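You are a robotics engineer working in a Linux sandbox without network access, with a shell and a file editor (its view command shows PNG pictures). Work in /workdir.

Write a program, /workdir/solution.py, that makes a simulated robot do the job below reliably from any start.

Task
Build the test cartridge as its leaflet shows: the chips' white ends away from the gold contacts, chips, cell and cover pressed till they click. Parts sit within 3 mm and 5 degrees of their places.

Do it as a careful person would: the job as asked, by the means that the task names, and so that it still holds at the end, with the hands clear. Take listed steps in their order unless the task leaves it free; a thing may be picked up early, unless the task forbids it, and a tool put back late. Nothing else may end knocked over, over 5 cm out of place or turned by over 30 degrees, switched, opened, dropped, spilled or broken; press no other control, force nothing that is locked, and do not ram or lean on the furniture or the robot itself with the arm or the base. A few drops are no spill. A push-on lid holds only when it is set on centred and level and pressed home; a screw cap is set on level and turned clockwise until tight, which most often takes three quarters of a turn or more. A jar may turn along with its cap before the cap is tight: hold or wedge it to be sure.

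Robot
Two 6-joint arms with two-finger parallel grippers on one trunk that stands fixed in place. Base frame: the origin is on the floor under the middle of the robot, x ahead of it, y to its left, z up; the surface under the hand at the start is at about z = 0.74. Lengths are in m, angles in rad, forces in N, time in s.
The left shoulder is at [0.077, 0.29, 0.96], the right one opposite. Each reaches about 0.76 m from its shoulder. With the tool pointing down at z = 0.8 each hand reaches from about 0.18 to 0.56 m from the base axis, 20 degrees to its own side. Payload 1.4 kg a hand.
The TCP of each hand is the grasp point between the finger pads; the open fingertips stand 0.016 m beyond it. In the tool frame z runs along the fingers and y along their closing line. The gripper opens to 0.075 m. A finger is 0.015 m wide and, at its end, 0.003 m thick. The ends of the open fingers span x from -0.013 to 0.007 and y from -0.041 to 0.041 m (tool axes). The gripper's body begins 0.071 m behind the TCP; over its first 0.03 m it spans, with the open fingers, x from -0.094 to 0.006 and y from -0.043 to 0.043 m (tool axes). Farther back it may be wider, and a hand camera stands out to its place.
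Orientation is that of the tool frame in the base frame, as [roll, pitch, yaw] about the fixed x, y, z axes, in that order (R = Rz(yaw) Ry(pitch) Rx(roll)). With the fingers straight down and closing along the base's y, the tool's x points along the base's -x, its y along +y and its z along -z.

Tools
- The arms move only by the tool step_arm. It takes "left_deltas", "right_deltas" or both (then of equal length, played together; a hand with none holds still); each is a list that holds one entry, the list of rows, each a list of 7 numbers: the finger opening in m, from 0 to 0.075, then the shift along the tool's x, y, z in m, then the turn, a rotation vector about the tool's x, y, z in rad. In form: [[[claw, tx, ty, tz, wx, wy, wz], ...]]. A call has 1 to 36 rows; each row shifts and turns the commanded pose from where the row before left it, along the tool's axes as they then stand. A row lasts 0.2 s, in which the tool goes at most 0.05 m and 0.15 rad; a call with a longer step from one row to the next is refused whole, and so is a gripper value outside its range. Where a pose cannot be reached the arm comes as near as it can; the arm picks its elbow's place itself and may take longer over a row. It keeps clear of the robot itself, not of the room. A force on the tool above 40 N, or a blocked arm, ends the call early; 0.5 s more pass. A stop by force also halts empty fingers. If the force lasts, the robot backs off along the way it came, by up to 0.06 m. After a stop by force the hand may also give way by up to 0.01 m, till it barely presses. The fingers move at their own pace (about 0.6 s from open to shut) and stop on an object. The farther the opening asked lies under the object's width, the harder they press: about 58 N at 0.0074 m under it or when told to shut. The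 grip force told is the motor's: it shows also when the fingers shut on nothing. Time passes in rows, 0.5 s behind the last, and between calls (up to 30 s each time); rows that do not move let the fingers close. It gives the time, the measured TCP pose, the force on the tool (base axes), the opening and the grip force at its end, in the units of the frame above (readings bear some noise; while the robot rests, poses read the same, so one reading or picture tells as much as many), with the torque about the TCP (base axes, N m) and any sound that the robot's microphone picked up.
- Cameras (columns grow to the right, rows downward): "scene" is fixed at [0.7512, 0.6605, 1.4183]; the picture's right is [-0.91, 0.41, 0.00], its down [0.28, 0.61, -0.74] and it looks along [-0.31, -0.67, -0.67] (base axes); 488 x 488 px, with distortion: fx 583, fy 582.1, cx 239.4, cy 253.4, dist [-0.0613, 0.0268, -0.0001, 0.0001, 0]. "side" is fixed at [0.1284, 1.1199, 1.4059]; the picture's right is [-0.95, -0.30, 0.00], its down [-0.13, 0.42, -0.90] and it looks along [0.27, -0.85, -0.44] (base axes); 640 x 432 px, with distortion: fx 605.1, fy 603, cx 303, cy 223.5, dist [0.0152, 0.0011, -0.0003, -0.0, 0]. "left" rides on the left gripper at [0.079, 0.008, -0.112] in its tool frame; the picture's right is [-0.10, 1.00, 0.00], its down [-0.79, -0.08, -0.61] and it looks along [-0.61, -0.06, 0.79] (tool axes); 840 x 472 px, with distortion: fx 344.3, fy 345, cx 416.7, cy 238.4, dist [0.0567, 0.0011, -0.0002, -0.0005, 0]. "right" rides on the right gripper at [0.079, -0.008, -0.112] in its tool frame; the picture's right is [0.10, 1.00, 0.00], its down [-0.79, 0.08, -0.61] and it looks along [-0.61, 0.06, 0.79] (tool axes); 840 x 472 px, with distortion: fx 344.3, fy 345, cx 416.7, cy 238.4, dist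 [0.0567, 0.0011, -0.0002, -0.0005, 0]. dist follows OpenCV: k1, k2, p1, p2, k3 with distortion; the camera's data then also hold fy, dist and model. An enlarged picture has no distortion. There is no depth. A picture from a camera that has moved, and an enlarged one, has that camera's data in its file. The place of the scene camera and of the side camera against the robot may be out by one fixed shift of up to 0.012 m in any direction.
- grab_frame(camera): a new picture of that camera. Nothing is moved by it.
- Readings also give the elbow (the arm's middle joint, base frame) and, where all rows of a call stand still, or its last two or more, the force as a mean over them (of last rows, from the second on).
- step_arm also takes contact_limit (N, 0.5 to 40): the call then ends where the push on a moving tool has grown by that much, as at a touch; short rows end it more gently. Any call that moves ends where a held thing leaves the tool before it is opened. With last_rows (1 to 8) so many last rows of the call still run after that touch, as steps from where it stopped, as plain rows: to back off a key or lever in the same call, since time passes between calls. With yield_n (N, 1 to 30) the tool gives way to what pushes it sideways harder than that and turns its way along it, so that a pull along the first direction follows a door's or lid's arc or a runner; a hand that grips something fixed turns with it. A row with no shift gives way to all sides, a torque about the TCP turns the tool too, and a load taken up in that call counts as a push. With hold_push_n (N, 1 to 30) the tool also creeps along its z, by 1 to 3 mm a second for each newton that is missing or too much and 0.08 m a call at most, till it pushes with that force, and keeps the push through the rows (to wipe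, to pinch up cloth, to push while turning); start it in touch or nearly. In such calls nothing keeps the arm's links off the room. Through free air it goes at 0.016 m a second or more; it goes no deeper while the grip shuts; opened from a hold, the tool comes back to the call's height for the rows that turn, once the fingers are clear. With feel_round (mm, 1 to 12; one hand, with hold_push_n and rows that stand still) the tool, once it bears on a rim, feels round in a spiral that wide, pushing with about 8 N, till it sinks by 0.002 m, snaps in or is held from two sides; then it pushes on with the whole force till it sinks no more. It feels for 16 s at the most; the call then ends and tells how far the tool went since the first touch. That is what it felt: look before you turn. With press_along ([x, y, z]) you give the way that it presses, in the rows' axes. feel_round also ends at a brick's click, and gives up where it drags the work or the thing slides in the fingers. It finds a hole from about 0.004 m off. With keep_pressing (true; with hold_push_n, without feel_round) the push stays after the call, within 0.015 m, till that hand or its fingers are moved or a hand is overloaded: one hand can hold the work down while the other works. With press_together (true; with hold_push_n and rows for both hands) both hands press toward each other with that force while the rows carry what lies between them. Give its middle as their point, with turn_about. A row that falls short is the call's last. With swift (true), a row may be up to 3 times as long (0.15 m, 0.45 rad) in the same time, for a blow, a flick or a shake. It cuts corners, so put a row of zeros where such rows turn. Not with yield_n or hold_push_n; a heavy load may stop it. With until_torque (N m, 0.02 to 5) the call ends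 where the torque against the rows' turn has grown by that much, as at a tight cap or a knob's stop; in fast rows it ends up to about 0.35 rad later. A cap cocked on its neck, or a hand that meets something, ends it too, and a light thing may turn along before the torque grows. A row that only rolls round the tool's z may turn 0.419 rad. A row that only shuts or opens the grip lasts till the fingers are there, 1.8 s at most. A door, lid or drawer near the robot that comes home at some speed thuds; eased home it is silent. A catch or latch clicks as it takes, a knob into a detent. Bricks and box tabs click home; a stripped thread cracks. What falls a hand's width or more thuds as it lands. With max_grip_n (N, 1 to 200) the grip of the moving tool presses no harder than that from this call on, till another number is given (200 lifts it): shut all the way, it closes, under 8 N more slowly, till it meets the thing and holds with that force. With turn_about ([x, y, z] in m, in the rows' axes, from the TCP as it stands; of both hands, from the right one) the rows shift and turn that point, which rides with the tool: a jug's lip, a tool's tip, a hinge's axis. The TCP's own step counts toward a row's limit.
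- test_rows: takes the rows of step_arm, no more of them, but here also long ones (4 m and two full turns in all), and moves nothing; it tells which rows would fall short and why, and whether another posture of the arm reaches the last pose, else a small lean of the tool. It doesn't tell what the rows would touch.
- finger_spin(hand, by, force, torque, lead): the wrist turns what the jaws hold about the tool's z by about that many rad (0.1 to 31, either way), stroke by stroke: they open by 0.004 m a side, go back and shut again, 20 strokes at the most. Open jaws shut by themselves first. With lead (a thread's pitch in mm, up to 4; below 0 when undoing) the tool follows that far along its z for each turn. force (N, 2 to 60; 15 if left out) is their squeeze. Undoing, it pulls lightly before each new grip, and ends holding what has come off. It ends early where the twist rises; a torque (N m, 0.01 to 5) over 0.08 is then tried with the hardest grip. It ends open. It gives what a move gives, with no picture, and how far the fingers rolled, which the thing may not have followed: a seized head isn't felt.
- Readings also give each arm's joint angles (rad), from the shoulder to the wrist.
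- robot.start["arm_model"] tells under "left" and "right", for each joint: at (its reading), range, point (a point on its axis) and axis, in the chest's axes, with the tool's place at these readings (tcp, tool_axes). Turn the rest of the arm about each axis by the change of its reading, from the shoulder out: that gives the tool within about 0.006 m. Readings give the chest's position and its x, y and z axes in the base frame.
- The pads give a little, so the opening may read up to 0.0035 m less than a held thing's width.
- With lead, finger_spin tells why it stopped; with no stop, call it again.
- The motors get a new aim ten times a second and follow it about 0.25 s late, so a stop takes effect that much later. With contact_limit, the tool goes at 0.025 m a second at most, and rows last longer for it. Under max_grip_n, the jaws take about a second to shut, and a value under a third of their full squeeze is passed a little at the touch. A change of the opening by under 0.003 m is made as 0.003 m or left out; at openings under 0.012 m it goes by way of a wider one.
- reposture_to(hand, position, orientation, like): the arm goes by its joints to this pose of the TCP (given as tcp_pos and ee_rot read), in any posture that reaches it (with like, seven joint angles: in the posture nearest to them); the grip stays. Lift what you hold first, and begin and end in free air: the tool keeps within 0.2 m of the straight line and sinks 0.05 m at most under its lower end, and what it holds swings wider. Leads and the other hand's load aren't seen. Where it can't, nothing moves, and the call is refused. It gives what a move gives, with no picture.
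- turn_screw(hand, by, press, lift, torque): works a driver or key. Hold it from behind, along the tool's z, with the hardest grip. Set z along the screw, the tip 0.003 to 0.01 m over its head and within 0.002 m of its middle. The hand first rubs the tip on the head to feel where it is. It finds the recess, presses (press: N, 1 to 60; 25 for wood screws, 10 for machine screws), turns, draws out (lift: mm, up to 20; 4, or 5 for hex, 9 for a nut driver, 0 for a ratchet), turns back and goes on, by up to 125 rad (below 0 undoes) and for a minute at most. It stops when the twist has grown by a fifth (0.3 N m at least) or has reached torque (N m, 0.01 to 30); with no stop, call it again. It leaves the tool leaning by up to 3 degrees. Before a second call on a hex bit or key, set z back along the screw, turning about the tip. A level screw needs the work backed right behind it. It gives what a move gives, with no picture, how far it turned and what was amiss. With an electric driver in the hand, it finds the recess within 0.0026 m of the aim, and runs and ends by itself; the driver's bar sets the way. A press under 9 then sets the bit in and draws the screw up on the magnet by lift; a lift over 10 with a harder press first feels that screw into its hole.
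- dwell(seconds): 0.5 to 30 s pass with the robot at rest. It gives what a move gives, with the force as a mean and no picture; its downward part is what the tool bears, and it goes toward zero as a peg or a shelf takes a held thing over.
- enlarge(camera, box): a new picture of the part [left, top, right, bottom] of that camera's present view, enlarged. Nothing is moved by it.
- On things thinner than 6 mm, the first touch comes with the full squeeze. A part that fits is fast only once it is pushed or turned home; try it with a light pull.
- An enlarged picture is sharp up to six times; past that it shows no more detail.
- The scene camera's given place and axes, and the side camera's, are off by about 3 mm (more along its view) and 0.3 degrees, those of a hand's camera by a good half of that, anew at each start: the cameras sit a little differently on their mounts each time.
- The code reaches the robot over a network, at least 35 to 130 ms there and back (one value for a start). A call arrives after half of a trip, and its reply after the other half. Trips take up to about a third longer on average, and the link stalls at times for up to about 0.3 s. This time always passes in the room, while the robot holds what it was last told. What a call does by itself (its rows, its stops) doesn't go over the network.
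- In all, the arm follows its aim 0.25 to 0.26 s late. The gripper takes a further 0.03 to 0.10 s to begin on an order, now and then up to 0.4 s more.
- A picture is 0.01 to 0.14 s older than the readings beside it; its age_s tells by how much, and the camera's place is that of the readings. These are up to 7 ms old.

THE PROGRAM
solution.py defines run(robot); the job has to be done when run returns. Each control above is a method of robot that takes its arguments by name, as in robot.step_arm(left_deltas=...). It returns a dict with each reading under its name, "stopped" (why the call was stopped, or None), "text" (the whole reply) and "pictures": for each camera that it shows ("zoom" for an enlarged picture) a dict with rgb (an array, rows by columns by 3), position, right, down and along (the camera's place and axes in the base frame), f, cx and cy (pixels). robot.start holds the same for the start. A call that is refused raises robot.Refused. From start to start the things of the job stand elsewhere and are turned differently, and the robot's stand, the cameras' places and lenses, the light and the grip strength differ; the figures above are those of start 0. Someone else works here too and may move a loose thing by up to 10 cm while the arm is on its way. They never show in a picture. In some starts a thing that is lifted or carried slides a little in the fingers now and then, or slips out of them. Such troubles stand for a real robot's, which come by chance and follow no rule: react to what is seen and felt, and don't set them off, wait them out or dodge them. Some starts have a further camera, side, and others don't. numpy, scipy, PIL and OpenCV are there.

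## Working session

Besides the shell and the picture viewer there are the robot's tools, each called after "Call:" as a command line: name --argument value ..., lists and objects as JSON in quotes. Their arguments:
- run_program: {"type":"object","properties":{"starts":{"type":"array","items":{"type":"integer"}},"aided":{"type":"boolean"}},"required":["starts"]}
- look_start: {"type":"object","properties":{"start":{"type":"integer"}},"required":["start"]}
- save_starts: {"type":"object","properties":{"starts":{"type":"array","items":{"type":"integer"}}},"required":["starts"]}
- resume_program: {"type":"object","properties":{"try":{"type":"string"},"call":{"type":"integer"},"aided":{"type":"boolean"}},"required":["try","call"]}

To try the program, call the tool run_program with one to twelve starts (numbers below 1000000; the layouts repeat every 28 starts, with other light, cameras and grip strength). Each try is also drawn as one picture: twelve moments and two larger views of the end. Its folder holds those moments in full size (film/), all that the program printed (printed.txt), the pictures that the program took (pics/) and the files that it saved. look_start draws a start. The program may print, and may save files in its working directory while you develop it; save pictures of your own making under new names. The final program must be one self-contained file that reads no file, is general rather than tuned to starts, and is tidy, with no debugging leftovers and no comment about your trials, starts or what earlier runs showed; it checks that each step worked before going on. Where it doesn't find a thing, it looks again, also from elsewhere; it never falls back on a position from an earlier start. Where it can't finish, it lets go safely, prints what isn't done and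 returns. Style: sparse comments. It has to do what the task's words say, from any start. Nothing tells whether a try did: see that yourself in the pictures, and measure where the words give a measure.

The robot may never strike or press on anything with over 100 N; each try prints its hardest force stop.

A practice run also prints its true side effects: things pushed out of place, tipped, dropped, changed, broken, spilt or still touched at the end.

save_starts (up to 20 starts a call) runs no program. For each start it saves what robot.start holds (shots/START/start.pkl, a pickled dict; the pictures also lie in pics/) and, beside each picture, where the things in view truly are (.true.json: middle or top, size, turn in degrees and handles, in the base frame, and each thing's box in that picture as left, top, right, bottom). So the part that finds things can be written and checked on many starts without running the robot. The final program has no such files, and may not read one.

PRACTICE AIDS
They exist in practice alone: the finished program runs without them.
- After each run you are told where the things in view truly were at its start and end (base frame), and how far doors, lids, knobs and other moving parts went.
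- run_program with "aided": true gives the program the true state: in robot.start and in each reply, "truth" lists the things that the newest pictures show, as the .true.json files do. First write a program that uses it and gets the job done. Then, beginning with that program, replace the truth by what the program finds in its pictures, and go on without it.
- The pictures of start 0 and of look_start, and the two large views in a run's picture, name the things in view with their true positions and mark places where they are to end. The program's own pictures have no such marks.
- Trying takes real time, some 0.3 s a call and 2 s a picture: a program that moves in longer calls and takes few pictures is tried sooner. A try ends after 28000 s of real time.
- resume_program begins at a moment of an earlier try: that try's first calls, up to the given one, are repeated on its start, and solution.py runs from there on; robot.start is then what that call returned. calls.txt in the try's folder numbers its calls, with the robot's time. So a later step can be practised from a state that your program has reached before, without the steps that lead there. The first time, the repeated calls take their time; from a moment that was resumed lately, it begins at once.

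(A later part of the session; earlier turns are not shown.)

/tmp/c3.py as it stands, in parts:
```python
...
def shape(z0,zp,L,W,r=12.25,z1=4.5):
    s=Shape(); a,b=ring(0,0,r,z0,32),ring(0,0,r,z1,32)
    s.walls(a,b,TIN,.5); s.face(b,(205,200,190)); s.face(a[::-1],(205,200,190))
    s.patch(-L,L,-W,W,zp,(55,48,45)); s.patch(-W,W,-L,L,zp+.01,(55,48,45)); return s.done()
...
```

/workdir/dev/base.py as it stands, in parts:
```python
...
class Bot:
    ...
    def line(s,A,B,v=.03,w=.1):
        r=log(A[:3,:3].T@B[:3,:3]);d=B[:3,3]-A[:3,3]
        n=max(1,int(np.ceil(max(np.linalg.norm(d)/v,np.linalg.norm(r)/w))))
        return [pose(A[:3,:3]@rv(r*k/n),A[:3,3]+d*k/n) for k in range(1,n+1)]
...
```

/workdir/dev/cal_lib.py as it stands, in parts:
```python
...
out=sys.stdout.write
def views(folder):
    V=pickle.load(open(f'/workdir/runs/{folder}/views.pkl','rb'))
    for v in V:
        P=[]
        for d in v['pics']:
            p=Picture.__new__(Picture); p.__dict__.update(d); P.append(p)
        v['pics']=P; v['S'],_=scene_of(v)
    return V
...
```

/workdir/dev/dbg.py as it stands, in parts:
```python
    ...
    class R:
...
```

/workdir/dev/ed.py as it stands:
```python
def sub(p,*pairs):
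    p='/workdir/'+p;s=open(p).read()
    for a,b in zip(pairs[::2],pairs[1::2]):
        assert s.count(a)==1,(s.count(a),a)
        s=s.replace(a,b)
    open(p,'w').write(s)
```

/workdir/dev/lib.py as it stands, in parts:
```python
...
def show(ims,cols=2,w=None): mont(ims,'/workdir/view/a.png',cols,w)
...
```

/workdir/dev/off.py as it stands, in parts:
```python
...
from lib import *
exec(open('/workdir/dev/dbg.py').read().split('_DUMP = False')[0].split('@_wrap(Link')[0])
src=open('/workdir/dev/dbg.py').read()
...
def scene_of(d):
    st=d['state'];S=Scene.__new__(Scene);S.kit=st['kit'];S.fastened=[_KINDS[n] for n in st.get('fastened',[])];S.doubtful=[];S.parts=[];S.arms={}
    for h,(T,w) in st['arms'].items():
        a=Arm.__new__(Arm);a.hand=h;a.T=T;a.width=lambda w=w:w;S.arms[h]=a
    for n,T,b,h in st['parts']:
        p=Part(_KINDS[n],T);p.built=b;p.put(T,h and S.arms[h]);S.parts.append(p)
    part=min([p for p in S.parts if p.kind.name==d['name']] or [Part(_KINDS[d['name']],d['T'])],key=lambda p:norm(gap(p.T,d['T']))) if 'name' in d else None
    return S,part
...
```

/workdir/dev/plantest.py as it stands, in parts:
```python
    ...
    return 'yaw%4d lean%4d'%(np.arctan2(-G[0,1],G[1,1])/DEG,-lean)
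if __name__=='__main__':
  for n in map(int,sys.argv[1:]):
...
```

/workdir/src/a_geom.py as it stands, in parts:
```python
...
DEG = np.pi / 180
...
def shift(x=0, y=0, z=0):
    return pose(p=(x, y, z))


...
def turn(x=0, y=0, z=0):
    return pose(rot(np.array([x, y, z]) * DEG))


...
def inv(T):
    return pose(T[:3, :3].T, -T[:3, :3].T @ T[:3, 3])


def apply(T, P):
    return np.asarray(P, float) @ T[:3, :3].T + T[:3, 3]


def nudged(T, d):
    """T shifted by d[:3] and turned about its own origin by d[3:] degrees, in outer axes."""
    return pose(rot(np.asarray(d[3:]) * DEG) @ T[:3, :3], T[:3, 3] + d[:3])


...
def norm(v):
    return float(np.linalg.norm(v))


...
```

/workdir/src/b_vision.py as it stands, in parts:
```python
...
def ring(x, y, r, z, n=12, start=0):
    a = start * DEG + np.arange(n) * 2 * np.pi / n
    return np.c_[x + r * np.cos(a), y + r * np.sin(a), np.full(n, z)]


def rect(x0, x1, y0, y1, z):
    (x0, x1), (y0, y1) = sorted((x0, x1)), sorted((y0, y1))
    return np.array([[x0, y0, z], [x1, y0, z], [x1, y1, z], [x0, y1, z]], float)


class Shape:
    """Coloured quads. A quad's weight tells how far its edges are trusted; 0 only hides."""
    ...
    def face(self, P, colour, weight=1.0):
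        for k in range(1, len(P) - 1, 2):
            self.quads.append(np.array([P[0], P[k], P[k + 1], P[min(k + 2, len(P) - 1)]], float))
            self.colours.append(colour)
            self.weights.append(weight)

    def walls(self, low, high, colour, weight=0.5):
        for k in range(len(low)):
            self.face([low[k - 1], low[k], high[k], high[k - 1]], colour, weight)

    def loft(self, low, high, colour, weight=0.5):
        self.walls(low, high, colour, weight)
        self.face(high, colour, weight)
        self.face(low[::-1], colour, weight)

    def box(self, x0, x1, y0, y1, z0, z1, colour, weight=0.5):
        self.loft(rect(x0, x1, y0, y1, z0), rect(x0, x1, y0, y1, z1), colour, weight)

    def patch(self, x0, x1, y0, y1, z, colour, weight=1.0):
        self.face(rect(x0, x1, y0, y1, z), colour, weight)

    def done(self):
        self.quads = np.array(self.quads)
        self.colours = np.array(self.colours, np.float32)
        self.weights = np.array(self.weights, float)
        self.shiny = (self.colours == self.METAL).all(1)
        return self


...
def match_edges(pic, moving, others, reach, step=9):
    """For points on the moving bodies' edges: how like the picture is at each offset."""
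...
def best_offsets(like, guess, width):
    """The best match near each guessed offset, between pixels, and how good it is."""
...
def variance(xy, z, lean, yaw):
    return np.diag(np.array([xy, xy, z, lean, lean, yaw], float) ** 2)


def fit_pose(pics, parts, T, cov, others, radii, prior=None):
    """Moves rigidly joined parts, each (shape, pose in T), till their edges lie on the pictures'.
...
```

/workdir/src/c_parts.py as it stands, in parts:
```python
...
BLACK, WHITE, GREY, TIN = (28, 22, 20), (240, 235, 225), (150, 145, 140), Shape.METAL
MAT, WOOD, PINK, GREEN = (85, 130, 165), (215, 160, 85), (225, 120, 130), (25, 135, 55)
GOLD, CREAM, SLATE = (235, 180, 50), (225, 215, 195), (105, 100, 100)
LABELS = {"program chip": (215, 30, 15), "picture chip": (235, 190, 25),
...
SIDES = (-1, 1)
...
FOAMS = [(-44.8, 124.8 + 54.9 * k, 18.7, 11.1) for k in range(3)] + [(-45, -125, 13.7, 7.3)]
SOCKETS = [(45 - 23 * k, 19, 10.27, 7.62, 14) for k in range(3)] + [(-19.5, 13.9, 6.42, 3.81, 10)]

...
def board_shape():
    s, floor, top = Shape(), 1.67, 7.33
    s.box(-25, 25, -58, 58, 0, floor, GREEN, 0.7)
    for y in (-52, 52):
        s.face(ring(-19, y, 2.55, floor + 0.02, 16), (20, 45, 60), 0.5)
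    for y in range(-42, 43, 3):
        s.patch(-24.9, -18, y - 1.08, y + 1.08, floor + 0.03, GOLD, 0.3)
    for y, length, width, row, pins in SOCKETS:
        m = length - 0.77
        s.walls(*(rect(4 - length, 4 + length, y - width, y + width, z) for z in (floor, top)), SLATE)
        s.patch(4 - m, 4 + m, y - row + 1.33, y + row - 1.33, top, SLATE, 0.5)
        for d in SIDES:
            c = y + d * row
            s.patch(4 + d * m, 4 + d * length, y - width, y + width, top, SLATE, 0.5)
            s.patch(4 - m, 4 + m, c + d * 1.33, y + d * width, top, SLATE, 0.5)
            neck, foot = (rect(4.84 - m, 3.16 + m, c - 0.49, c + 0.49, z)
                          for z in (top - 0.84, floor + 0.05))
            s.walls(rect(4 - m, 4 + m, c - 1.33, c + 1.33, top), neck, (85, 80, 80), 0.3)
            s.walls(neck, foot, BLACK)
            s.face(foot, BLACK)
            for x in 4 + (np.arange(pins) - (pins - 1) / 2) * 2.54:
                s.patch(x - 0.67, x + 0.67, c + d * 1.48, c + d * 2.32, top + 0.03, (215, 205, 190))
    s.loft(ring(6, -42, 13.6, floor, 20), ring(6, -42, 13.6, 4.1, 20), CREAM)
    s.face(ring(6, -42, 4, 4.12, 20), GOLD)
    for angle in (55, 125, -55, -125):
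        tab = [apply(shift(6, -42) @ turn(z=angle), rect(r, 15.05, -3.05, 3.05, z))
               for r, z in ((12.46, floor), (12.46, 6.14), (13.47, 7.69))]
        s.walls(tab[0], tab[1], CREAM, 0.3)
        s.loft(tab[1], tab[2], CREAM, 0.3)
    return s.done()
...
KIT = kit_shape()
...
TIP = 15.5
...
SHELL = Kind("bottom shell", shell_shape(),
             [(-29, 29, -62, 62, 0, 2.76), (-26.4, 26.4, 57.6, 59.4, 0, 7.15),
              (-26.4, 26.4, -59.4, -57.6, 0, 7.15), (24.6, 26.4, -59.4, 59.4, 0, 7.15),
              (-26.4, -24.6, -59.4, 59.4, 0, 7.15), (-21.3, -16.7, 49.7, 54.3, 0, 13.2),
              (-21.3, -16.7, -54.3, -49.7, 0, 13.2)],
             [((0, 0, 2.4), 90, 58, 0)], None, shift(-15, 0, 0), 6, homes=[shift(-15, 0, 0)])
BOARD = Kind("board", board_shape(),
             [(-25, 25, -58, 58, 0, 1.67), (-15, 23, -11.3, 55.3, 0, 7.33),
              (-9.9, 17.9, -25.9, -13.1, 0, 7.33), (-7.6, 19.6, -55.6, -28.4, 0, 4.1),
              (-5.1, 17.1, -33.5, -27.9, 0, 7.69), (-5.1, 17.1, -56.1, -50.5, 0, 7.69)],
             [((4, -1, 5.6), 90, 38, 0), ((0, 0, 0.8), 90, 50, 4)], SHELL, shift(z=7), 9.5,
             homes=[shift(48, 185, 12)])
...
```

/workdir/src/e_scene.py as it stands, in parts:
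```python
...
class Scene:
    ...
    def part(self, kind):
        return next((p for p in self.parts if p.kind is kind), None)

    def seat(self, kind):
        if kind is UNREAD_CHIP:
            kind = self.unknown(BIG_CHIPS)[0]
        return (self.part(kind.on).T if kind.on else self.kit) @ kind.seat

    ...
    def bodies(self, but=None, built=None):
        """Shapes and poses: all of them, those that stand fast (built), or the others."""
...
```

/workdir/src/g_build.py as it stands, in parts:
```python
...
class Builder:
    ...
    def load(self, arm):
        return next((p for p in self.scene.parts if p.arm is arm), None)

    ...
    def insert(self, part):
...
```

View /workdir/view/a.png

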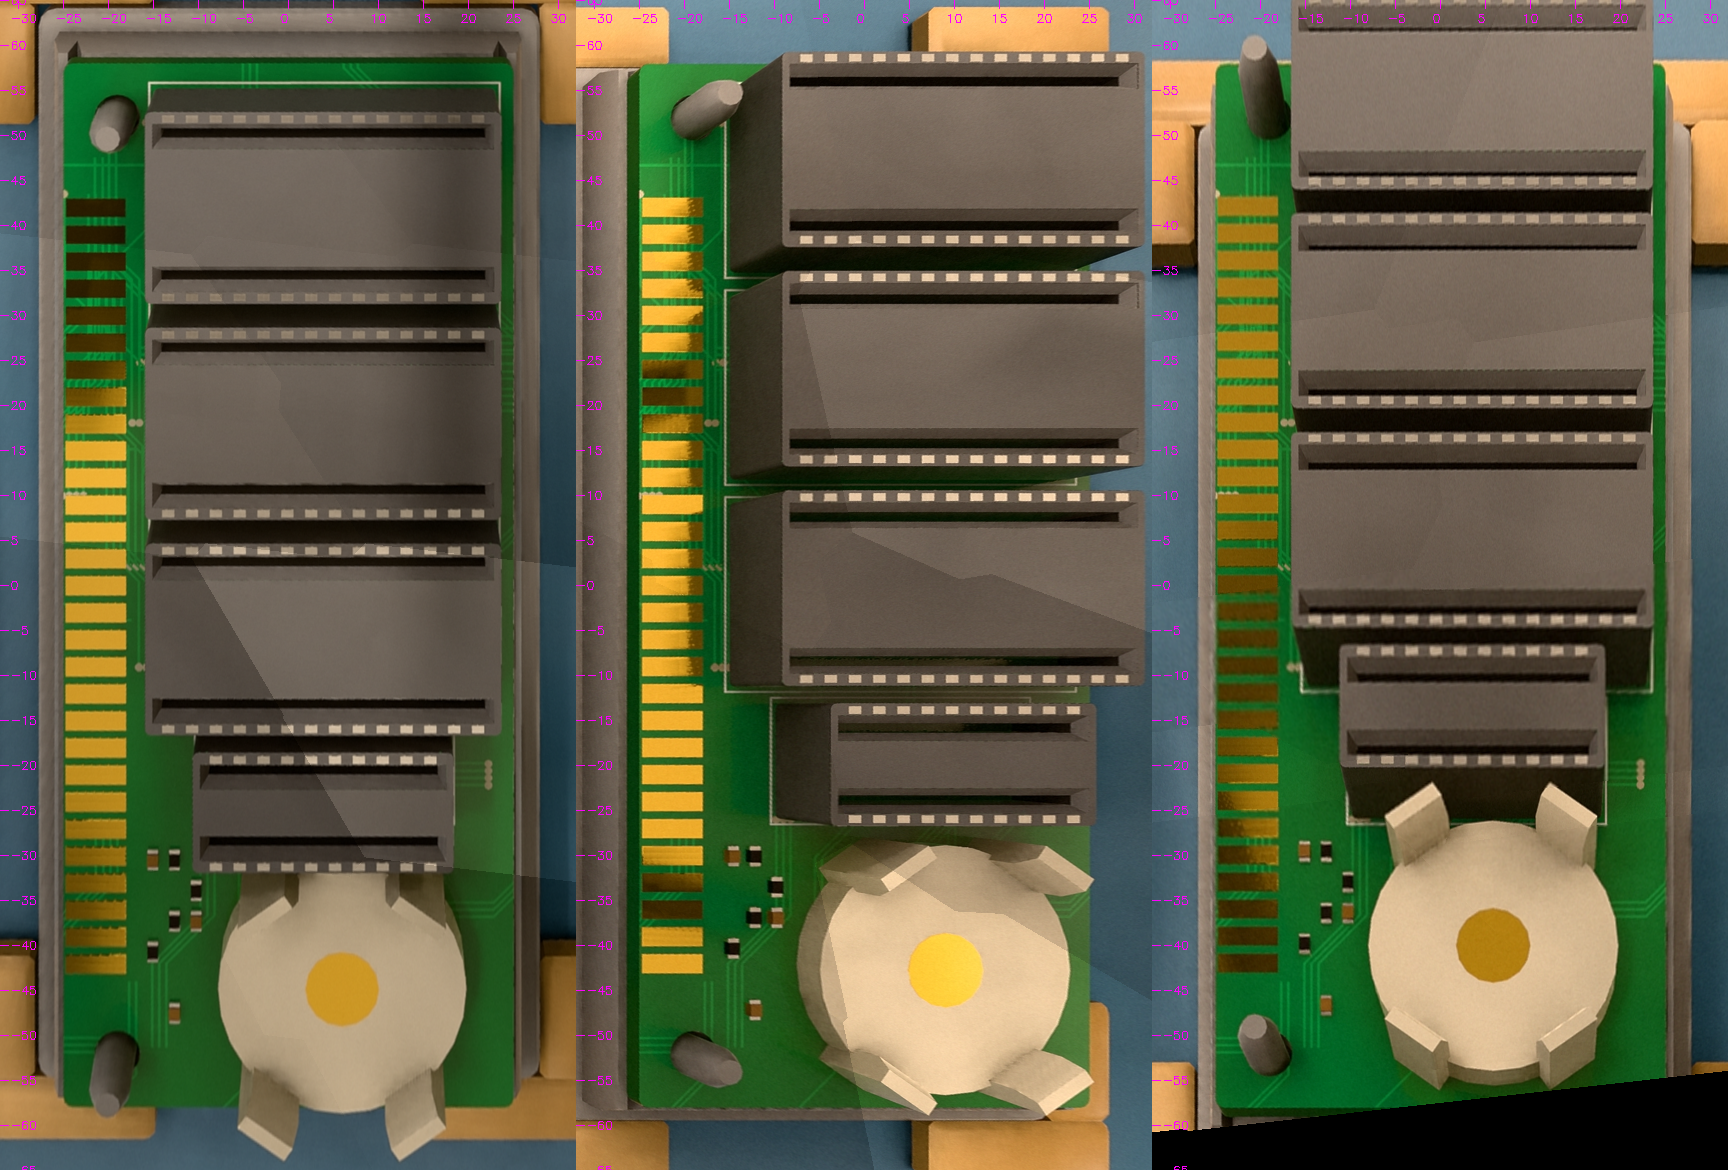

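```bash
cd /tmp; cat >> /workdir/dev/cal_lib.py <<'E'
def tagged(shape):
    "edge samples know their quad: index is hidden in the weight's low digits"
    s=Shape.__new__(Shape); s.__dict__.update(shape.__dict__); return s
def samples(pic,shape,T,others,reach=5,step=6):
    e=match_edges(pic,[(shape,T)],others,reach,step)
    if not e: return None
    off,good=best_offsets(e['like'],np.zeros(len(e['uv'])),2.0)
    P=apply(inv(T),e['P']); Q=shape.quads; A=Q.reshape(-1,3); B=np.roll(Q,-1,1).reshape(-1,3); D=B-A; L=(D**2).sum(1)+1e-12
    live=np.repeat(shape.weights>.01,4)&(L>1e-6); idx=np.flatnonzero(live)
    t=(((P[:,None]-A[idx])*D[idx]).sum(2)/L[idx]).clip(0,1); dist=np.linalg.norm(A[idx]+t[...,None]*D[idx]-P[:,None],axis=2)
    k=dist.argmin(1); return dict(edge=idx[k],t=t[np.arange(len(k)),k],off=off,good=good,pull=e['pull'],P=e['P'],w=e['weight'])
def calibrate(make,p,free,views,rounds=4,sigma=.3):
    "views: (pics, T, others); T is refined too"
    p=dict(p); p0=dict(p); views=[list(v) for v in views]; n=len(free)
    for it in range(rounds):
        sh=make(p); dQ=[(make(dict(p,**{k:p[k]+.01})).quads-sh.quads)/.01 for k in free]
        H=np.zeros((n+6*len(views),)*2); g=np.zeros(len(H)); hits=[]
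        for j,(pics,T,others) in enumerate(views):
            for pic in pics:
                s=samples(pic,sh,T,others)
                if not s: continue
                J=np.zeros((len(s['t']),len(H)))
                for i,d in enumerate(dQ):
                    a=d.reshape(-1,3)[s['edge']]; b=np.roll(d,-1,1).reshape(-1,3)[s['edge']]
                    J[:,i]=(((a+(b-a)*s['t'][:,None])@T[:3,:3].T)*s['pull']).sum(1)
                J[:,n+6*j:n+6*j+6]=np.c_[s['pull'],np.cross(s['P']-T[:3,3],s['pull'])*DEG]
                w=s['w']*(s['good'].clip(.5,1)-.5)*2/(1+(s['off']/(2 if it<2 else 1))**2)**2
                H+=(J.T*w)@J; g+=(J.T*w)@s['off']; hits.append(np.c_[s['w'],(s['good']>.6)*np.exp(-.5*(s['off']/1.)**2)])
        H[np.arange(n),np.arange(n)]+=1/sigma**2; g[:n]+=np.array([p0[k]-p[k] for k in free])/sigma**2; H+=1e-6*np.eye(len(H))
        d=np.linalg.solve(H,g); sd=np.sqrt(np.diag(np.linalg.inv(H)))
        for i,k in enumerate(free): p[k]+=d[i]
        for j,v in enumerate(views): v[1]=nudged(v[1],d[n+6*j:n+6*j+6])
        h=np.concatenate(hits); out(f'round {it} hit {h[:,0]@h[:,1]/h[:,0].sum():.3f}\n')
    out(' '.join(f'{k} {p0[k]:.2f}>{p[k]:.2f}({sd[i]:.2f})' for i,k in enumerate(free))+'\n')
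    return p,views
def resid(pic,moving,others,scale=2):
    e=match_edges(pic,moving,others,6,6); off,good=best_offsets(e['like'],np.zeros(len(e['uv'])),4)
    im=cv2.resize(pic.rgb[:,:,::-1],None,fx=scale,fy=scale,interpolation=cv2.INTER_CUBIC).copy()
    for uv,n,o,g,w in zip(e['uv'],e['normal'],off,good,e['weight']):
        a=tuple(np.rint((uv+.5)*scale-.5).astype(int)); b=tuple(np.rint((uv+n*o+.5)*scale-.5).astype(int))
        if g>.55: cv2.line(im,a,b,(0,255,0) if abs(o)<1 else (0,255,255),1); cv2.circle(im,a,1,(0,255,0) if abs(o)<1 else (0,255,255),-1)
        else: cv2.circle(im,a,1 if w<.2 else 2,(255,0,255),-1)
    return im
__all__=[k for k in list(globals()) if not k.startswith('__')]
E
cat > c8.py <<'E'
import sys; sys.path.insert(0,'/workdir/dev')
from cal_lib import *
V=views('024_start0')+views('024_start6'); Bs=pickle.load(open('/tmp/B.pkl','rb'))
def make(p):
    g=type('P',(),p); s, floor, top = Shape(), g.floor, g.top
    s.box(-g.x0, g.x1, -g.y0, g.y1, g.bottom, floor, GREEN, 0.7)
    for y in (-52, 52):
        s.face(ring(-19, y, 2.55, floor + 0.02, 16), (20, 45, 60), 0.5)
    for y in range(-42, 43, 3):
        s.patch(-g.c0, -g.c1, y - g.cw+g.cy, y + g.cw+g.cy, floor + g.cz, GOLD, 0.3)
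    for y, length, width, row, pins in [(45 - 23 * k, g.L, g.W, 7.62, 14) for k in range(3)] + [(-19.5, g.l, g.w, 3.81, 10)]:
        m = length - g.m
        for d in SIDES:
            a,b=length+g.sx,width+g.sy
            s.patch(4-a-g.sw,4+a+g.sw,y+d*(b-g.sw),y+d*(b+g.sw),floor+.02,(215,225,205),.5)
            s.patch(4+d*(a-g.sw),4+d*(a+g.sw),y-b+g.sw,y+b-g.sw,floor+.02,(215,225,205),.5)
        s.walls(*(rect(4 - length, 4 + length, y - width, y + width, z) for z in (floor, top)), SLATE)
        s.patch(4 - m, 4 + m, y - row + g.mouth, y + row - g.mouth, top, SLATE, 0.5)
        for d in SIDES:
            c = y + d * row
            s.patch(4 + d * m, 4 + d * length, y - width, y + width, top, SLATE, 0.5)
            s.patch(4 - m, 4 + m, c + d * g.mouth, y + d * width, top, SLATE, 0.5)
            neck, foot = (rect(4+g.nx - m, 4-g.nx + m, c - g.ny, c + g.ny, z) for z in (top - g.nz, floor + 0.05))
            s.walls(rect(4 - m, 4 + m, c - g.mouth, c + g.mouth, top), neck, (85, 80, 80), 0.3)
            s.walls(neck, foot, BLACK)
            s.face(foot, BLACK)
            for x in 4 + (np.arange(pins) - (pins - 1) / 2) * 2.54:
                s.patch(x - g.px, x + g.px, c + d * g.p0, c + d * g.p1, top + g.pz, (215, 205, 190))
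    s.loft(ring(6, -42, g.hr, floor, 20), ring(6, -42, g.hr, g.hz, 20), CREAM)
    s.face(ring(6, -42, g.gr, g.hz+g.gz, 20), GOLD)
    for angle in (55, 125, -55, -125):
        tab = [apply(shift(6, -42) @ turn(z=angle), rect(r, g.tr, -g.tw, g.tw, z))
               for r, z in ((g.t0, floor), (g.t0, g.tz0), (g.t1, g.tz1))]
        s.walls(tab[0], tab[1], CREAM, 0.3)
        s.loft(tab[1], tab[2], CREAM, 0.3)
    return s.done()
p=dict(floor=1.67,top=7.33,bottom=0,x0=25,x1=25,y0=58,y1=58,c0=24.9,c1=18,cw=1.08,cy=0,cz=.05,L=19,W=10.27,l=13.9,w=6.42,m=.77,sx=.55,sy=.55,sw=.12,mouth=1.33,nx=.84,ny=.49,nz=.84,px=.67,p0=1.48,p1=2.32,pz=.03,hr=13.6,hz=4.1,gr=4,gz=.04,tr=15.05,tw=3.05,t0=12.46,t1=13.47,tz0=6.14,tz1=7.69)
if __name__=='__main__':
  vs=[(v['pics'][::1],B,v['S'].bodies(v['S'].part(BOARD))) for v,B in zip(V,Bs)]
  p,vs=calibrate(make,p,[k for k in p if k not in('floor',)],vs,5)
  pickle.dump((p,[v[1] for v in vs]),open('/tmp/board.pkl','wb'))
  show([resid(vs[k][0][j],[(make(p),vs[k][1])],vs[k][2]) for k,j in((6,3),(6,7))],1,1680)
E
rm -f /workdir/view/a.png; time python c8.py
```

```text
round 0 hit 0.851
round 1 hit 0.869
round 2 hit 0.870
round 3 hit 0.870
round 4 hit 0.870
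top 7.33>7.32(0.00) bottom 0.00>0.05(0.01) x0 25.00>24.98(0.00) x1 25.00>24.99(0.01) y0 58.00>58.05(0.00) y1 58.00>58.01(0.00) c0 24.90>24.78(0.00) c1 18.00>18.01(0.00) cw 1.08>1.08(0.00) cy 0.00>-0.00(0.00) cz 0.05>0.10(0.00) L 19.00>18.97(0.00) W 10.27>10.27(0.00) l 13.90>13.90(0.00) w 6.42>6.47(0.00) m 0.77>0.75(0.00) sx 0.55>0.48(0.00) sy 0.55>0.56(0.00) sw 0.12>0.11(0.00) mouth 1.33>1.34(0.00) nx 0.84>0.85(0.01) ny 0.49>0.50(0.00) nz 0.84>0.84(0.00) px 0.67>0.66(0.00) p0 1.48>1.48(0.00) p1 2.32>2.34(0.00) pz 0.03>0.05(0.00) hr 13.60>13.60(0.00) hz 4.10>4.11(0.00) gr 4.00>4.02(0.00) gz 0.04>0.02(0.01) tr 15.05>15.05(0.00) tw 3.05>3.04(0.00) t0 12.46>12.46(0.01) t1 13.47>13.47(0.01) tz0 6.14>6.24(0.03) tz1 7.69>7.71(0.01)
real	2m39.553s
user	3m9.676s
sys	0m27.284s
```

View /workdir/view/a.png

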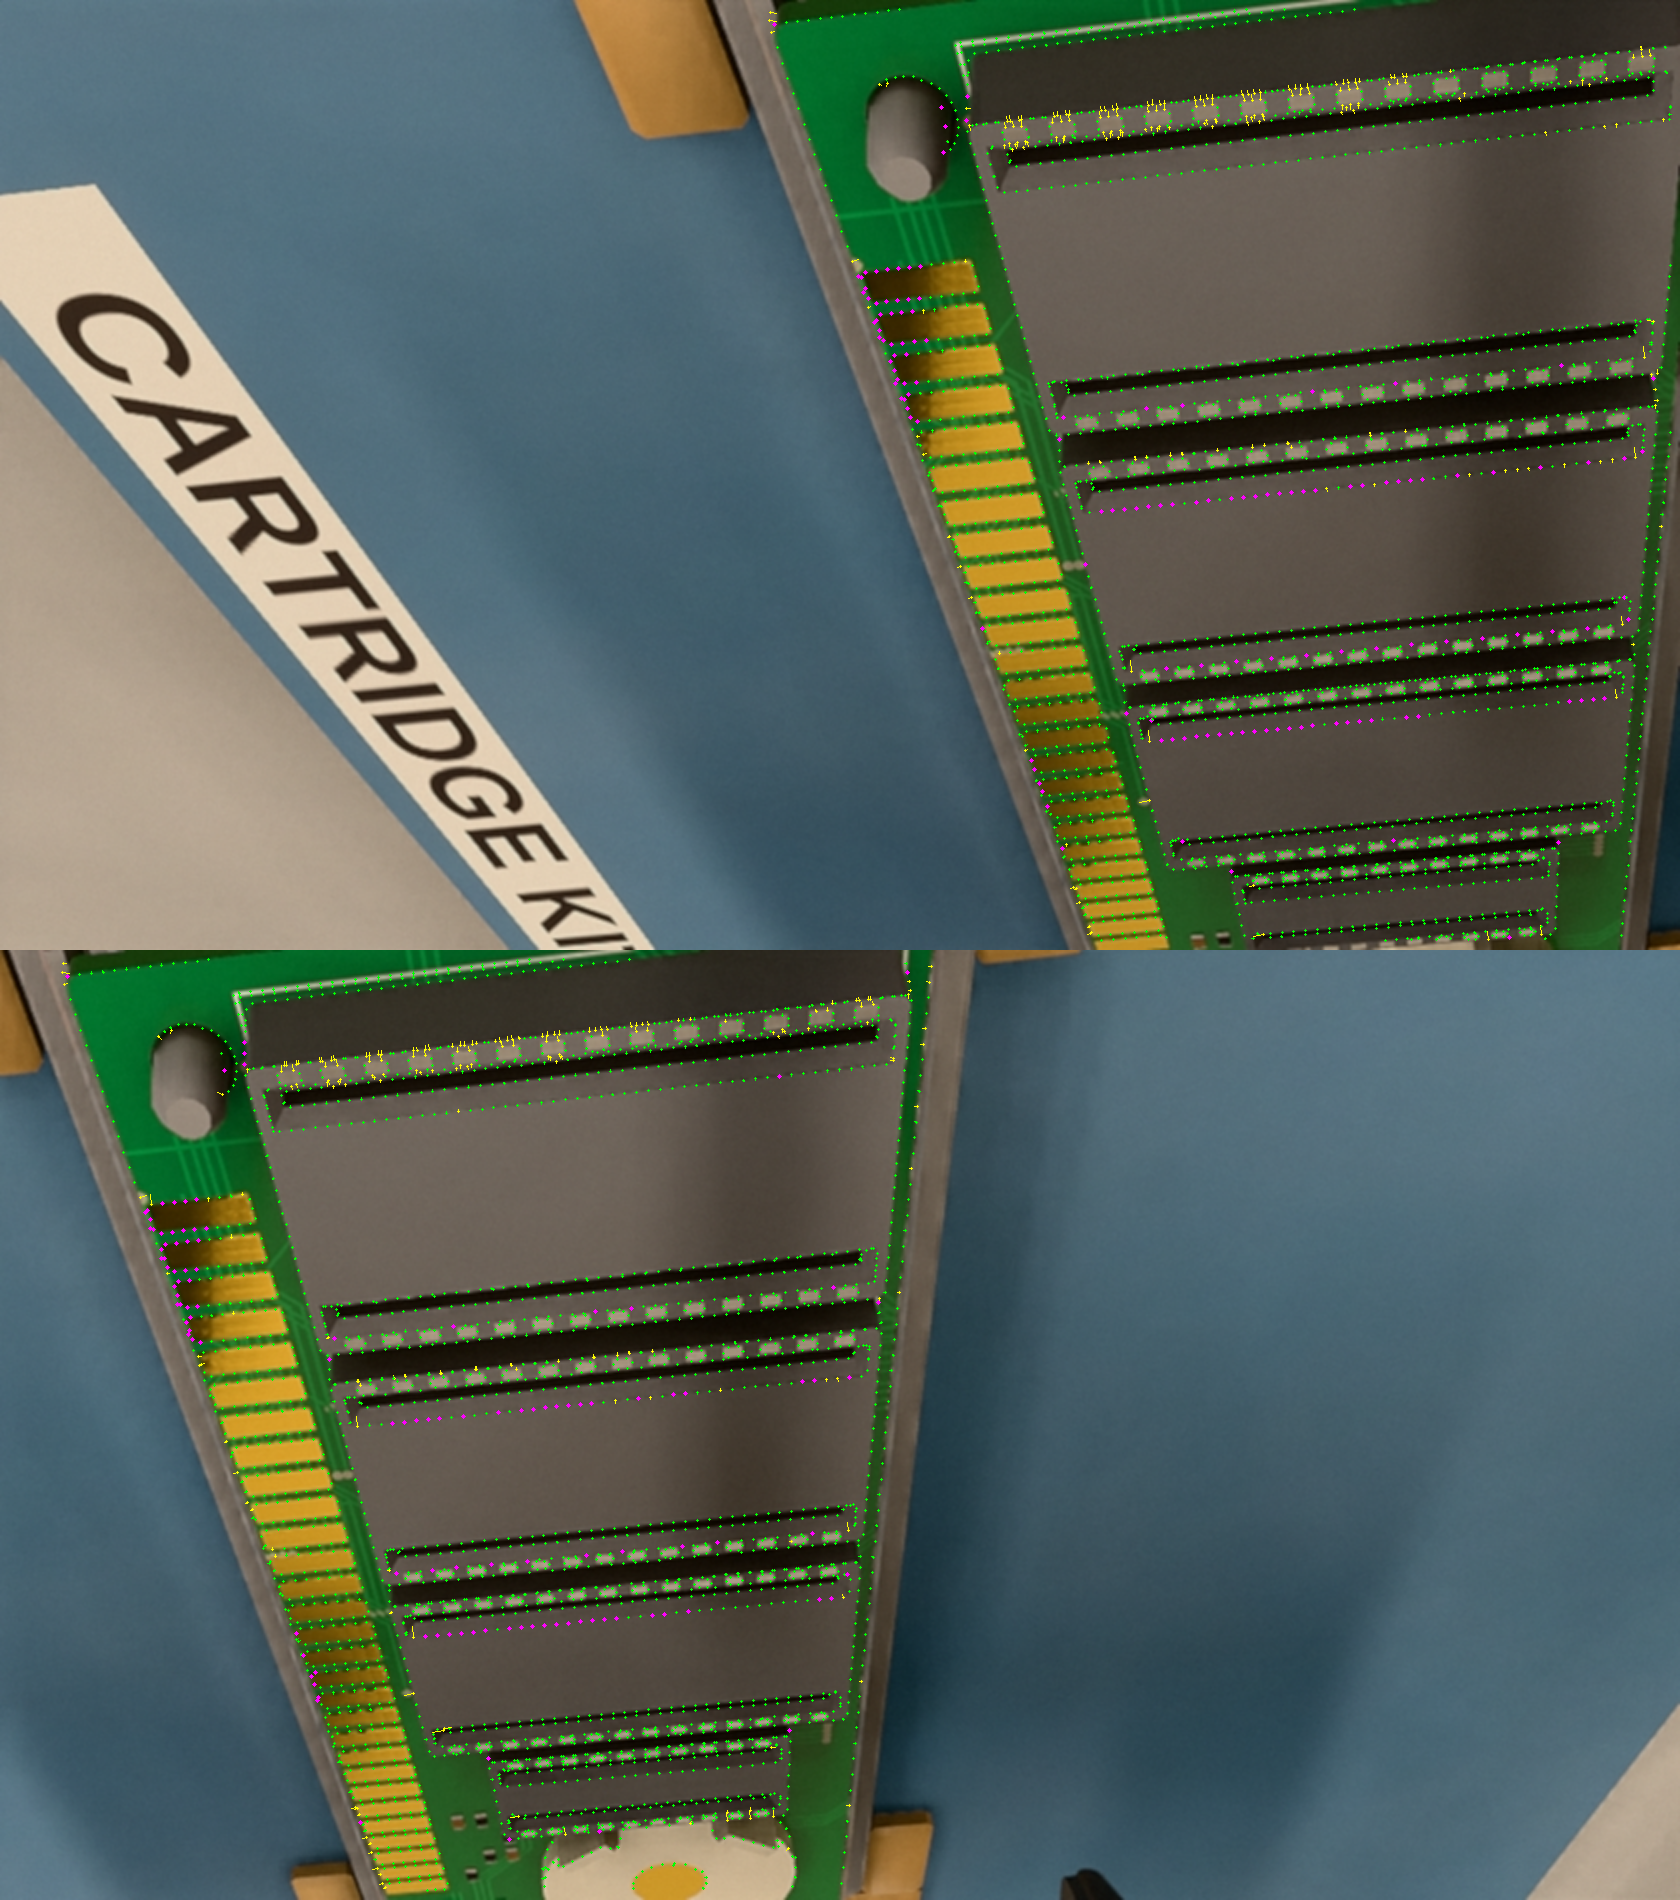

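```bash
cd /workdir && python - <<'E'
import sys; sys.path.insert(0,'dev')
from ed import sub
sub('src/c_parts.py',"s.patch(-24.9, -18, y - 1.08, y + 1.08, floor + 0.03, GOLD, 0.3)","s.patch(-24.78, -18, y - 1.08, y + 1.08, floor + 0.1, GOLD, 0.5)",
"""        s.walls(*(rect(4 - length""","""        for border, colour in ((0.64, (205, 220, 195)), (0.41, GREEN)):
            a, b = length + border, width + border
            s.patch(4 - a, 4 + a, y - b, y + b, floor + 0.07 - border / 10, colour, 0.7)
        s.walls(*(rect(4 - length""",
"top + 0.03, (215, 205, 190))","top + 0.05, TINNED, 0.3)",
"GOLD, CREAM, SLATE = (235, 180, 50), (225, 215, 195), (105, 100, 100)","GOLD, CREAM, SLATE, TINNED = (235, 180, 50), (225, 215, 195), (105, 100, 100), (170, 160, 148)",
"(-19.5, 13.9, 6.42, 3.81, 10)","(-19.5, 13.9, 6.47, 3.81, 10)")
E
cd /tmp; cat > c9.py <<'E'
import sys; sys.path.insert(0,'/workdir/dev')
from cal_lib import *
D=[]
for r in sorted(glob.glob('/workdir/runs/023_start[01345]')):
    fs=[]
    for f in sorted(glob.glob(r+'/d*_find.pkl')):
        d=pickle.load(open(f,'rb'))
        if d['pic']['anchored'] and d['name'] not in('board','cover') and d['result'][1]>.6: fs.append((d['name'],f))
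    for n in dict(fs):
        g=[f for k,f in fs if k==n]; D+=[g[1],g[-1]]
rng=np.random.default_rng(0)
for f in D:
    d=load(f); S,part=scene_of(d); pic=d['pic']; seat=S.seat(part.kind); P=d['result'][0]
    fast,rest=S.bodies(built=True),S.bodies(built=False)
    rest=[(s,P if s is part.kind.shape else T) for s,T in rest]
    ray=seat[:3,3]-pic.T[:3,3]; ray/=norm(ray)
    s=f"{f[18:29]} {part.kind.name[:5]} {'h' if part.arm else ' '}"
    for name,sel in (('all',lambda s:s is not KIT),('bd+ch',lambda s:s not in(KIT,SHELL.shape)),('bd',lambda s:s is BOARD.shape)):
        mv=[b for b in fast if sel(b[0])]; ot=rest+[b for b in fast if not sel(b[0])]; R=[]
        for k in (-2.5,0,2.5):
            M=shift(*k*ray); T0=M@seat
            ft=fit_pose([pic],[(sh,inv(seat)@at) for sh,at in mv],T0,variance(2,2,.6,.6),[(a,M@T if a in (KIT,SHELL.shape) or any(a is q.shape for q in S.fastened) else T) for a,T in ot],(4,2,1,.5))
            R.append((ft.T[:3,3]-seat[:3,3])@ray)
        off=(inv(ft.T)@P)[:3,3]
        s+=f" |{name} {np.mean(R):5.1f}±{np.ptp(R):.1f} {ft.score:.2f} {ft.points:4d}"+(f" {off.round(1)}" if not part.arm else '')
    out(s+'\n'); sys.stdout.flush()
E
time python c9.py
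```

```text
start0/d059 progr h |all   0.1±0.0 0.74 1154 |bd+ch   0.1±0.1 0.77 1037 |bd   0.1±0.1 0.77 1037
start0/d073 progr   |all   0.1±0.0 0.74 1285 [ 0.4 -0.1  0.9] |bd+ch  -0.0±0.2 0.82 1171 [ 0.4 -0.   0.9] |bd  -0.0±0.2 0.82 1171 [ 0.4 -0.   0.9]
start0/d104 pictu h |all  -0.4±0.1 0.57 1281 |bd+ch  -0.5±0.3 0.59 1216 |bd   0.0±0.1 0.63 1181
start0/d132 pictu   |all  -0.2±0.0 0.80 1853 [ 0.3 -0.3 -0.2] |bd+ch  -0.2±0.0 0.84 1708 [ 0.3 -0.3 -0.2] |bd   0.2±0.1 0.88 1515 [ 0.4 -0.1  0.1]
start0/d188 memor h |all  -0.0±0.0 0.72 2623 |bd+ch   0.0±0.0 0.74 2347 |bd   0.1±0.0 0.77 2129
start0/d205 memor   |all  -0.0±0.0 0.73 2769 [0.5 0.  0.6] |bd+ch   0.0±0.0 0.74 2376 [0.5 0.  0.6] |bd   0.1±0.0 0.79 2235 [0.4 0.  0.7]
start0/d223 logic h |all  -0.0±0.1 0.74 1426 |bd+ch  -0.1±0.5 0.74 1273 |bd   0.1±0.1 0.79 1226
start0/d238 logic   |all  -0.2±0.0 0.58 1119 [0.3 0.1 0.7] |bd+ch  -0.4±0.2 0.61 1019 [0.2 0.2 0.6] |bd   0.1±0.0 0.69  910 [ 0.4 -0.1  0.8]
start1/d057 memor h |all  -0.0±0.0 0.82 2881 |bd+ch  -0.0±0.0 0.85 2687 |bd  -0.0±0.0 0.85 2687
start1/d070 memor   |all  -0.0±0.0 0.80 2901 [0.4 0.  0.4] |bd+ch  -0.0±0.0 0.87 2837 [0.4 0.  0.4] |bd  -0.0±0.0 0.87 2837 [0.4 0.  0.4]
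start1/d125 pictu h |all  -0.0±0.0 0.75 2501 |bd+ch  -0.0±0.0 0.82 2435 |bd   0.0±0.0 0.84 2340
start1/d138 pictu   |all   0.0±0.0 0.75 2598 [0.3 0.  0.6] |bd+ch   0.0±0.0 0.85 2533 [0.4 0.  0.6] |bd   0.0±0.0 0.87 2441 [0.3 0.  0.6]
start1/d190 progr h |all   0.1±0.1 0.68 1249 |bd+ch  -0.2±0.0 0.74  929 |bd   0.1±0.0 0.73  758
start1/d202 progr   |all  -0.2±0.2 0.65 1499 [0.  0.4 1.3] |bd+ch  -1.0±0.1 0.72 1208 [-0.  -0.2  0.7] |bd  -0.1±0.1 0.72  976 [0.1 0.3 1.3]
start1/d218 logic h |all   0.0±0.1 0.62 1106 |bd+ch  -0.2±0.2 0.66 1064 |bd   0.1±0.1 0.70 1027
start1/d231 logic   |all  -0.1±0.5 0.55  950 [ 0.3  0.3 -0.2] |bd+ch  -0.2±0.2 0.58  940 [ 0.3  0.3 -0.2] |bd   0.2±0.1 0.68  940 [ 0.4 -0.1  0.2]
start3/d079 progr h |all  -0.1±0.0 0.79 2407 |bd+ch  -0.1±0.0 0.85 2166 |bd  -0.1±0.0 0.85 2166
start3/d090 progr   |all  -0.2±0.0 0.76 2360 [0.  0.  0.1] |bd+ch  -0.1±0.0 0.83 2104 [-0.   0.   0.1] |bd  -0.1±0.0 0.83 2104 [-0.   0.   0.1]
start3/d151 pictu h |all  -0.0±0.0 0.83 1514 |bd+ch   0.0±0.1 0.87 1437 |bd   0.1±0.2 0.83 1193
start3/d162 pictu   |all   0.0±0.0 0.84 1794 [0.1 0.1 0.4] |bd+ch   0.0±0.1 0.90 1708 [0.1 0.1 0.4] |bd   0.2±0.2 0.87 1417 [0.1 0.1 0.4]
start3/d218 memor h |all  -0.1±0.0 0.80 1322 |bd+ch  -0.1±0.1 0.84 1252 |bd   0.1±0.2 0.80  997
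start3/d229 memor   |all  -0.1±0.0 0.83 1830 [-0.   0.   0.2] |bd+ch  -0.1±0.0 0.89 1761 [-0.1  0.   0.2] |bd   0.1±0.2 0.88 1516 [-0.   0.   0.2]
start3/d246 logic h |all  -0.1±0.1 0.73 1393 |bd+ch  -0.1±0.1 0.79 1384 |bd   0.1±0.0 0.74 1079
start3/d262 logic   |all  -0.1±0.0 0.71 1361 [ 0.5 -0.   0.9] |bd+ch  -0.1±0.0 0.77 1334 [ 0.5 -0.   0.9] |bd   0.1±0.1 0.73 1040 [0.5 0.1 1.1]
start4/d059 pictu h |all   0.0±0.0 0.78 2786 |bd+ch   0.0±0.0 0.81 2478 |bd   0.0±0.0 0.81 2478
start4/d070 pictu   |all   0.0±0.0 0.74 2702 [0.3 0.  0.6] |bd+ch   0.0±0.0 0.80 2509 [0.3 0.  0.7] |bd   0.0±0.0 0.80 2509 [0.3 0.  0.7]
start4/d087 memor h |all  -0.0±0.0 0.76 2765 |bd+ch   0.0±0.0 0.80 2594 |bd   0.0±0.0 0.81 2437
start4/d123 memor   |all  -0.2±0.1 0.72 1598 [ 0.2 -0.4 -0.4] |bd+ch  -0.0±0.6 0.76 1506 [ 0.2 -0.3 -0.3] |bd   0.7±0.1 0.84 1447 [0.4 0.1 0.2]
start4/d140 progr h |all   1.7±1.0 0.59 1026 |bd+ch   2.3±0.5 0.75  904 |bd   3.3±0.3 0.67  734
start4/d300 progr   |all   0.0±0.4 0.63 1510 [-0.  -0.   0.2] |bd+ch  -1.0±0.6 0.69 1222 [-0.2 -0.6 -0.5] |bd   0.3±0.2 0.80 1190 [0.2 0.1 0.4]
start4/d318 logic h |all  -0.0±0.0 0.65 1229 |bd+ch  -0.5±0.1 0.67 1181 |bd  -0.0±0.1 0.75 1123
start4/d340 logic   |all  -0.3±0.1 0.58 1114 [0.1 0.6 0.4] |bd+ch  -0.2±0.2 0.62 1069 [0.1 0.4 0.6] |bd   0.5±0.0 0.69  959 [0.4 0.  0.9]
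start4/d389 coin  h |all  -0.1±0.3 0.49  671 |bd+ch  -1.7±2.0 0.65  503 |bd  -0.6±0.5 0.66  461
start4/d411 coin  h |all  -0.1±0.3 0.51  681 |bd+ch  -4.0±0.4 0.69  544 |bd  -2.2±0.2 0.69  422
start5/d058 memor h |all  -0.0±0.0 0.84 1548 |bd+ch   0.1±0.2 0.88 1477 |bd   0.1±0.2 0.88 1477
start5/d073 memor   |all  -0.1±0.0 0.81 1772 [0.5 0.1 0.5] |bd+ch  -0.1±0.2 0.87 1732 [0.5 0.  0.5] |bd  -0.1±0.2 0.87 1732 [0.5 0.  0.5]
start5/d090 pictu h |all   0.0±0.0 0.74 2652 |bd+ch  -0.0±0.0 0.77 2371 |bd   0.0±0.0 0.80 2287
start5/d103 pictu   |all   0.0±0.0 0.74 2726 [0.  0.1 0.5] |bd+ch   0.1±0.0 0.78 2417 [-0.   0.1  0.5] |bd   0.1±0.0 0.80 2333 [-0.   0.1  0.5]
start5/d220 progr h |all  -0.2±0.3 0.72 1211 |bd+ch   1.3±0.3 0.80  881 |bd   1.4±0.3 0.87  816
start5/d235 progr   |all   0.1±0.1 0.73 1590 [-0.1 -0.2  0.1] |bd+ch   0.2±0.3 0.80 1233 [-0.  -0.1  0.3] |bd   0.8±0.1 0.89 1137 [0.1 0.1 0.6]
start5/d253 logic h |all  -0.1±0.0 0.66 1127 |bd+ch  -0.3±0.1 0.71 1094 |bd  -0.2±0.1 0.74 1068
start5/d265 logic   |all  -0.7±0.9 0.63 1172 [-0.1  0.8 -0.4] |bd+ch  -1.0±0.1 0.67 1149 [-0.1  0.8 -0.4] |bd  -0.0±0.1 0.75 1092 [0.2 0.2 0.4]
start5/d302 coin  h |all   0.0±0.2 0.45  596 |bd+ch  -0.1±0.1 0.63  482 |bd   0.1±0.0 0.56  362
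start5/d332 coin  h |all   0.1±0.2 0.58  937 |bd+ch   0.0±0.2 0.58  546 |bd   0.5±0.6 0.63  473
real	1m0.829s
user	1m50.693s
sys	0m9.423s
```

```bash
cd /tmp; cat > c10.py <<'E'
import sys; sys.path.insert(0,'/workdir/dev')
from cal_lib import *
for c in (22,24,26,28):
    d=load(f'/workdir/runs/023_start3/d{c:03d}_find.pkl'); A=d['state']['arms']['left'][0]; P=d['result'][0]
    out(f"{c} arm {A[:3,3]} part {P[:3,3]} tips in part {apply(inv(P)@A,[[0,0,TIP]])} {d['result'][1]:.2f}\n")
E
python c10.py; sed -n 22,33p /workdir/runs/023_start3/calls.txt | cut -c1-260
```

```text
22 arm [586.78 265.96 787.39] part [581.24 261.98 757.5 ] tips in part [[ 4.96 -1.33 15.41]] 0.83
24 arm [586.52 262.6  783.48] part [580.79 261.09 757.07] tips in part [[ 5.15 -3.82 11.96]] 0.79
26 arm [585.5  262.71 776.35] part [581.55 261.31 758.21] tips in part [[ 3.49 -3.93  3.65]] 0.79
28 arm [585.52 262.81 777.26] part [581.3  261.48 757.86] tips in part [[ 3.77 -4.01  4.91]] 0.79
22 30.5 s enlarge
23 32.3 s step_arm
24 32.4 s enlarge
25 33.6 s step_arm
26 33.6 s enlarge
27 34.6 s step_arm
28 34.7 s enlarge
29 35.7 s step_arm
30 38.4 s step_arm
31 39.4 s step_arm
32 40.4 s step_arm
33 44.1 s step_arm
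```

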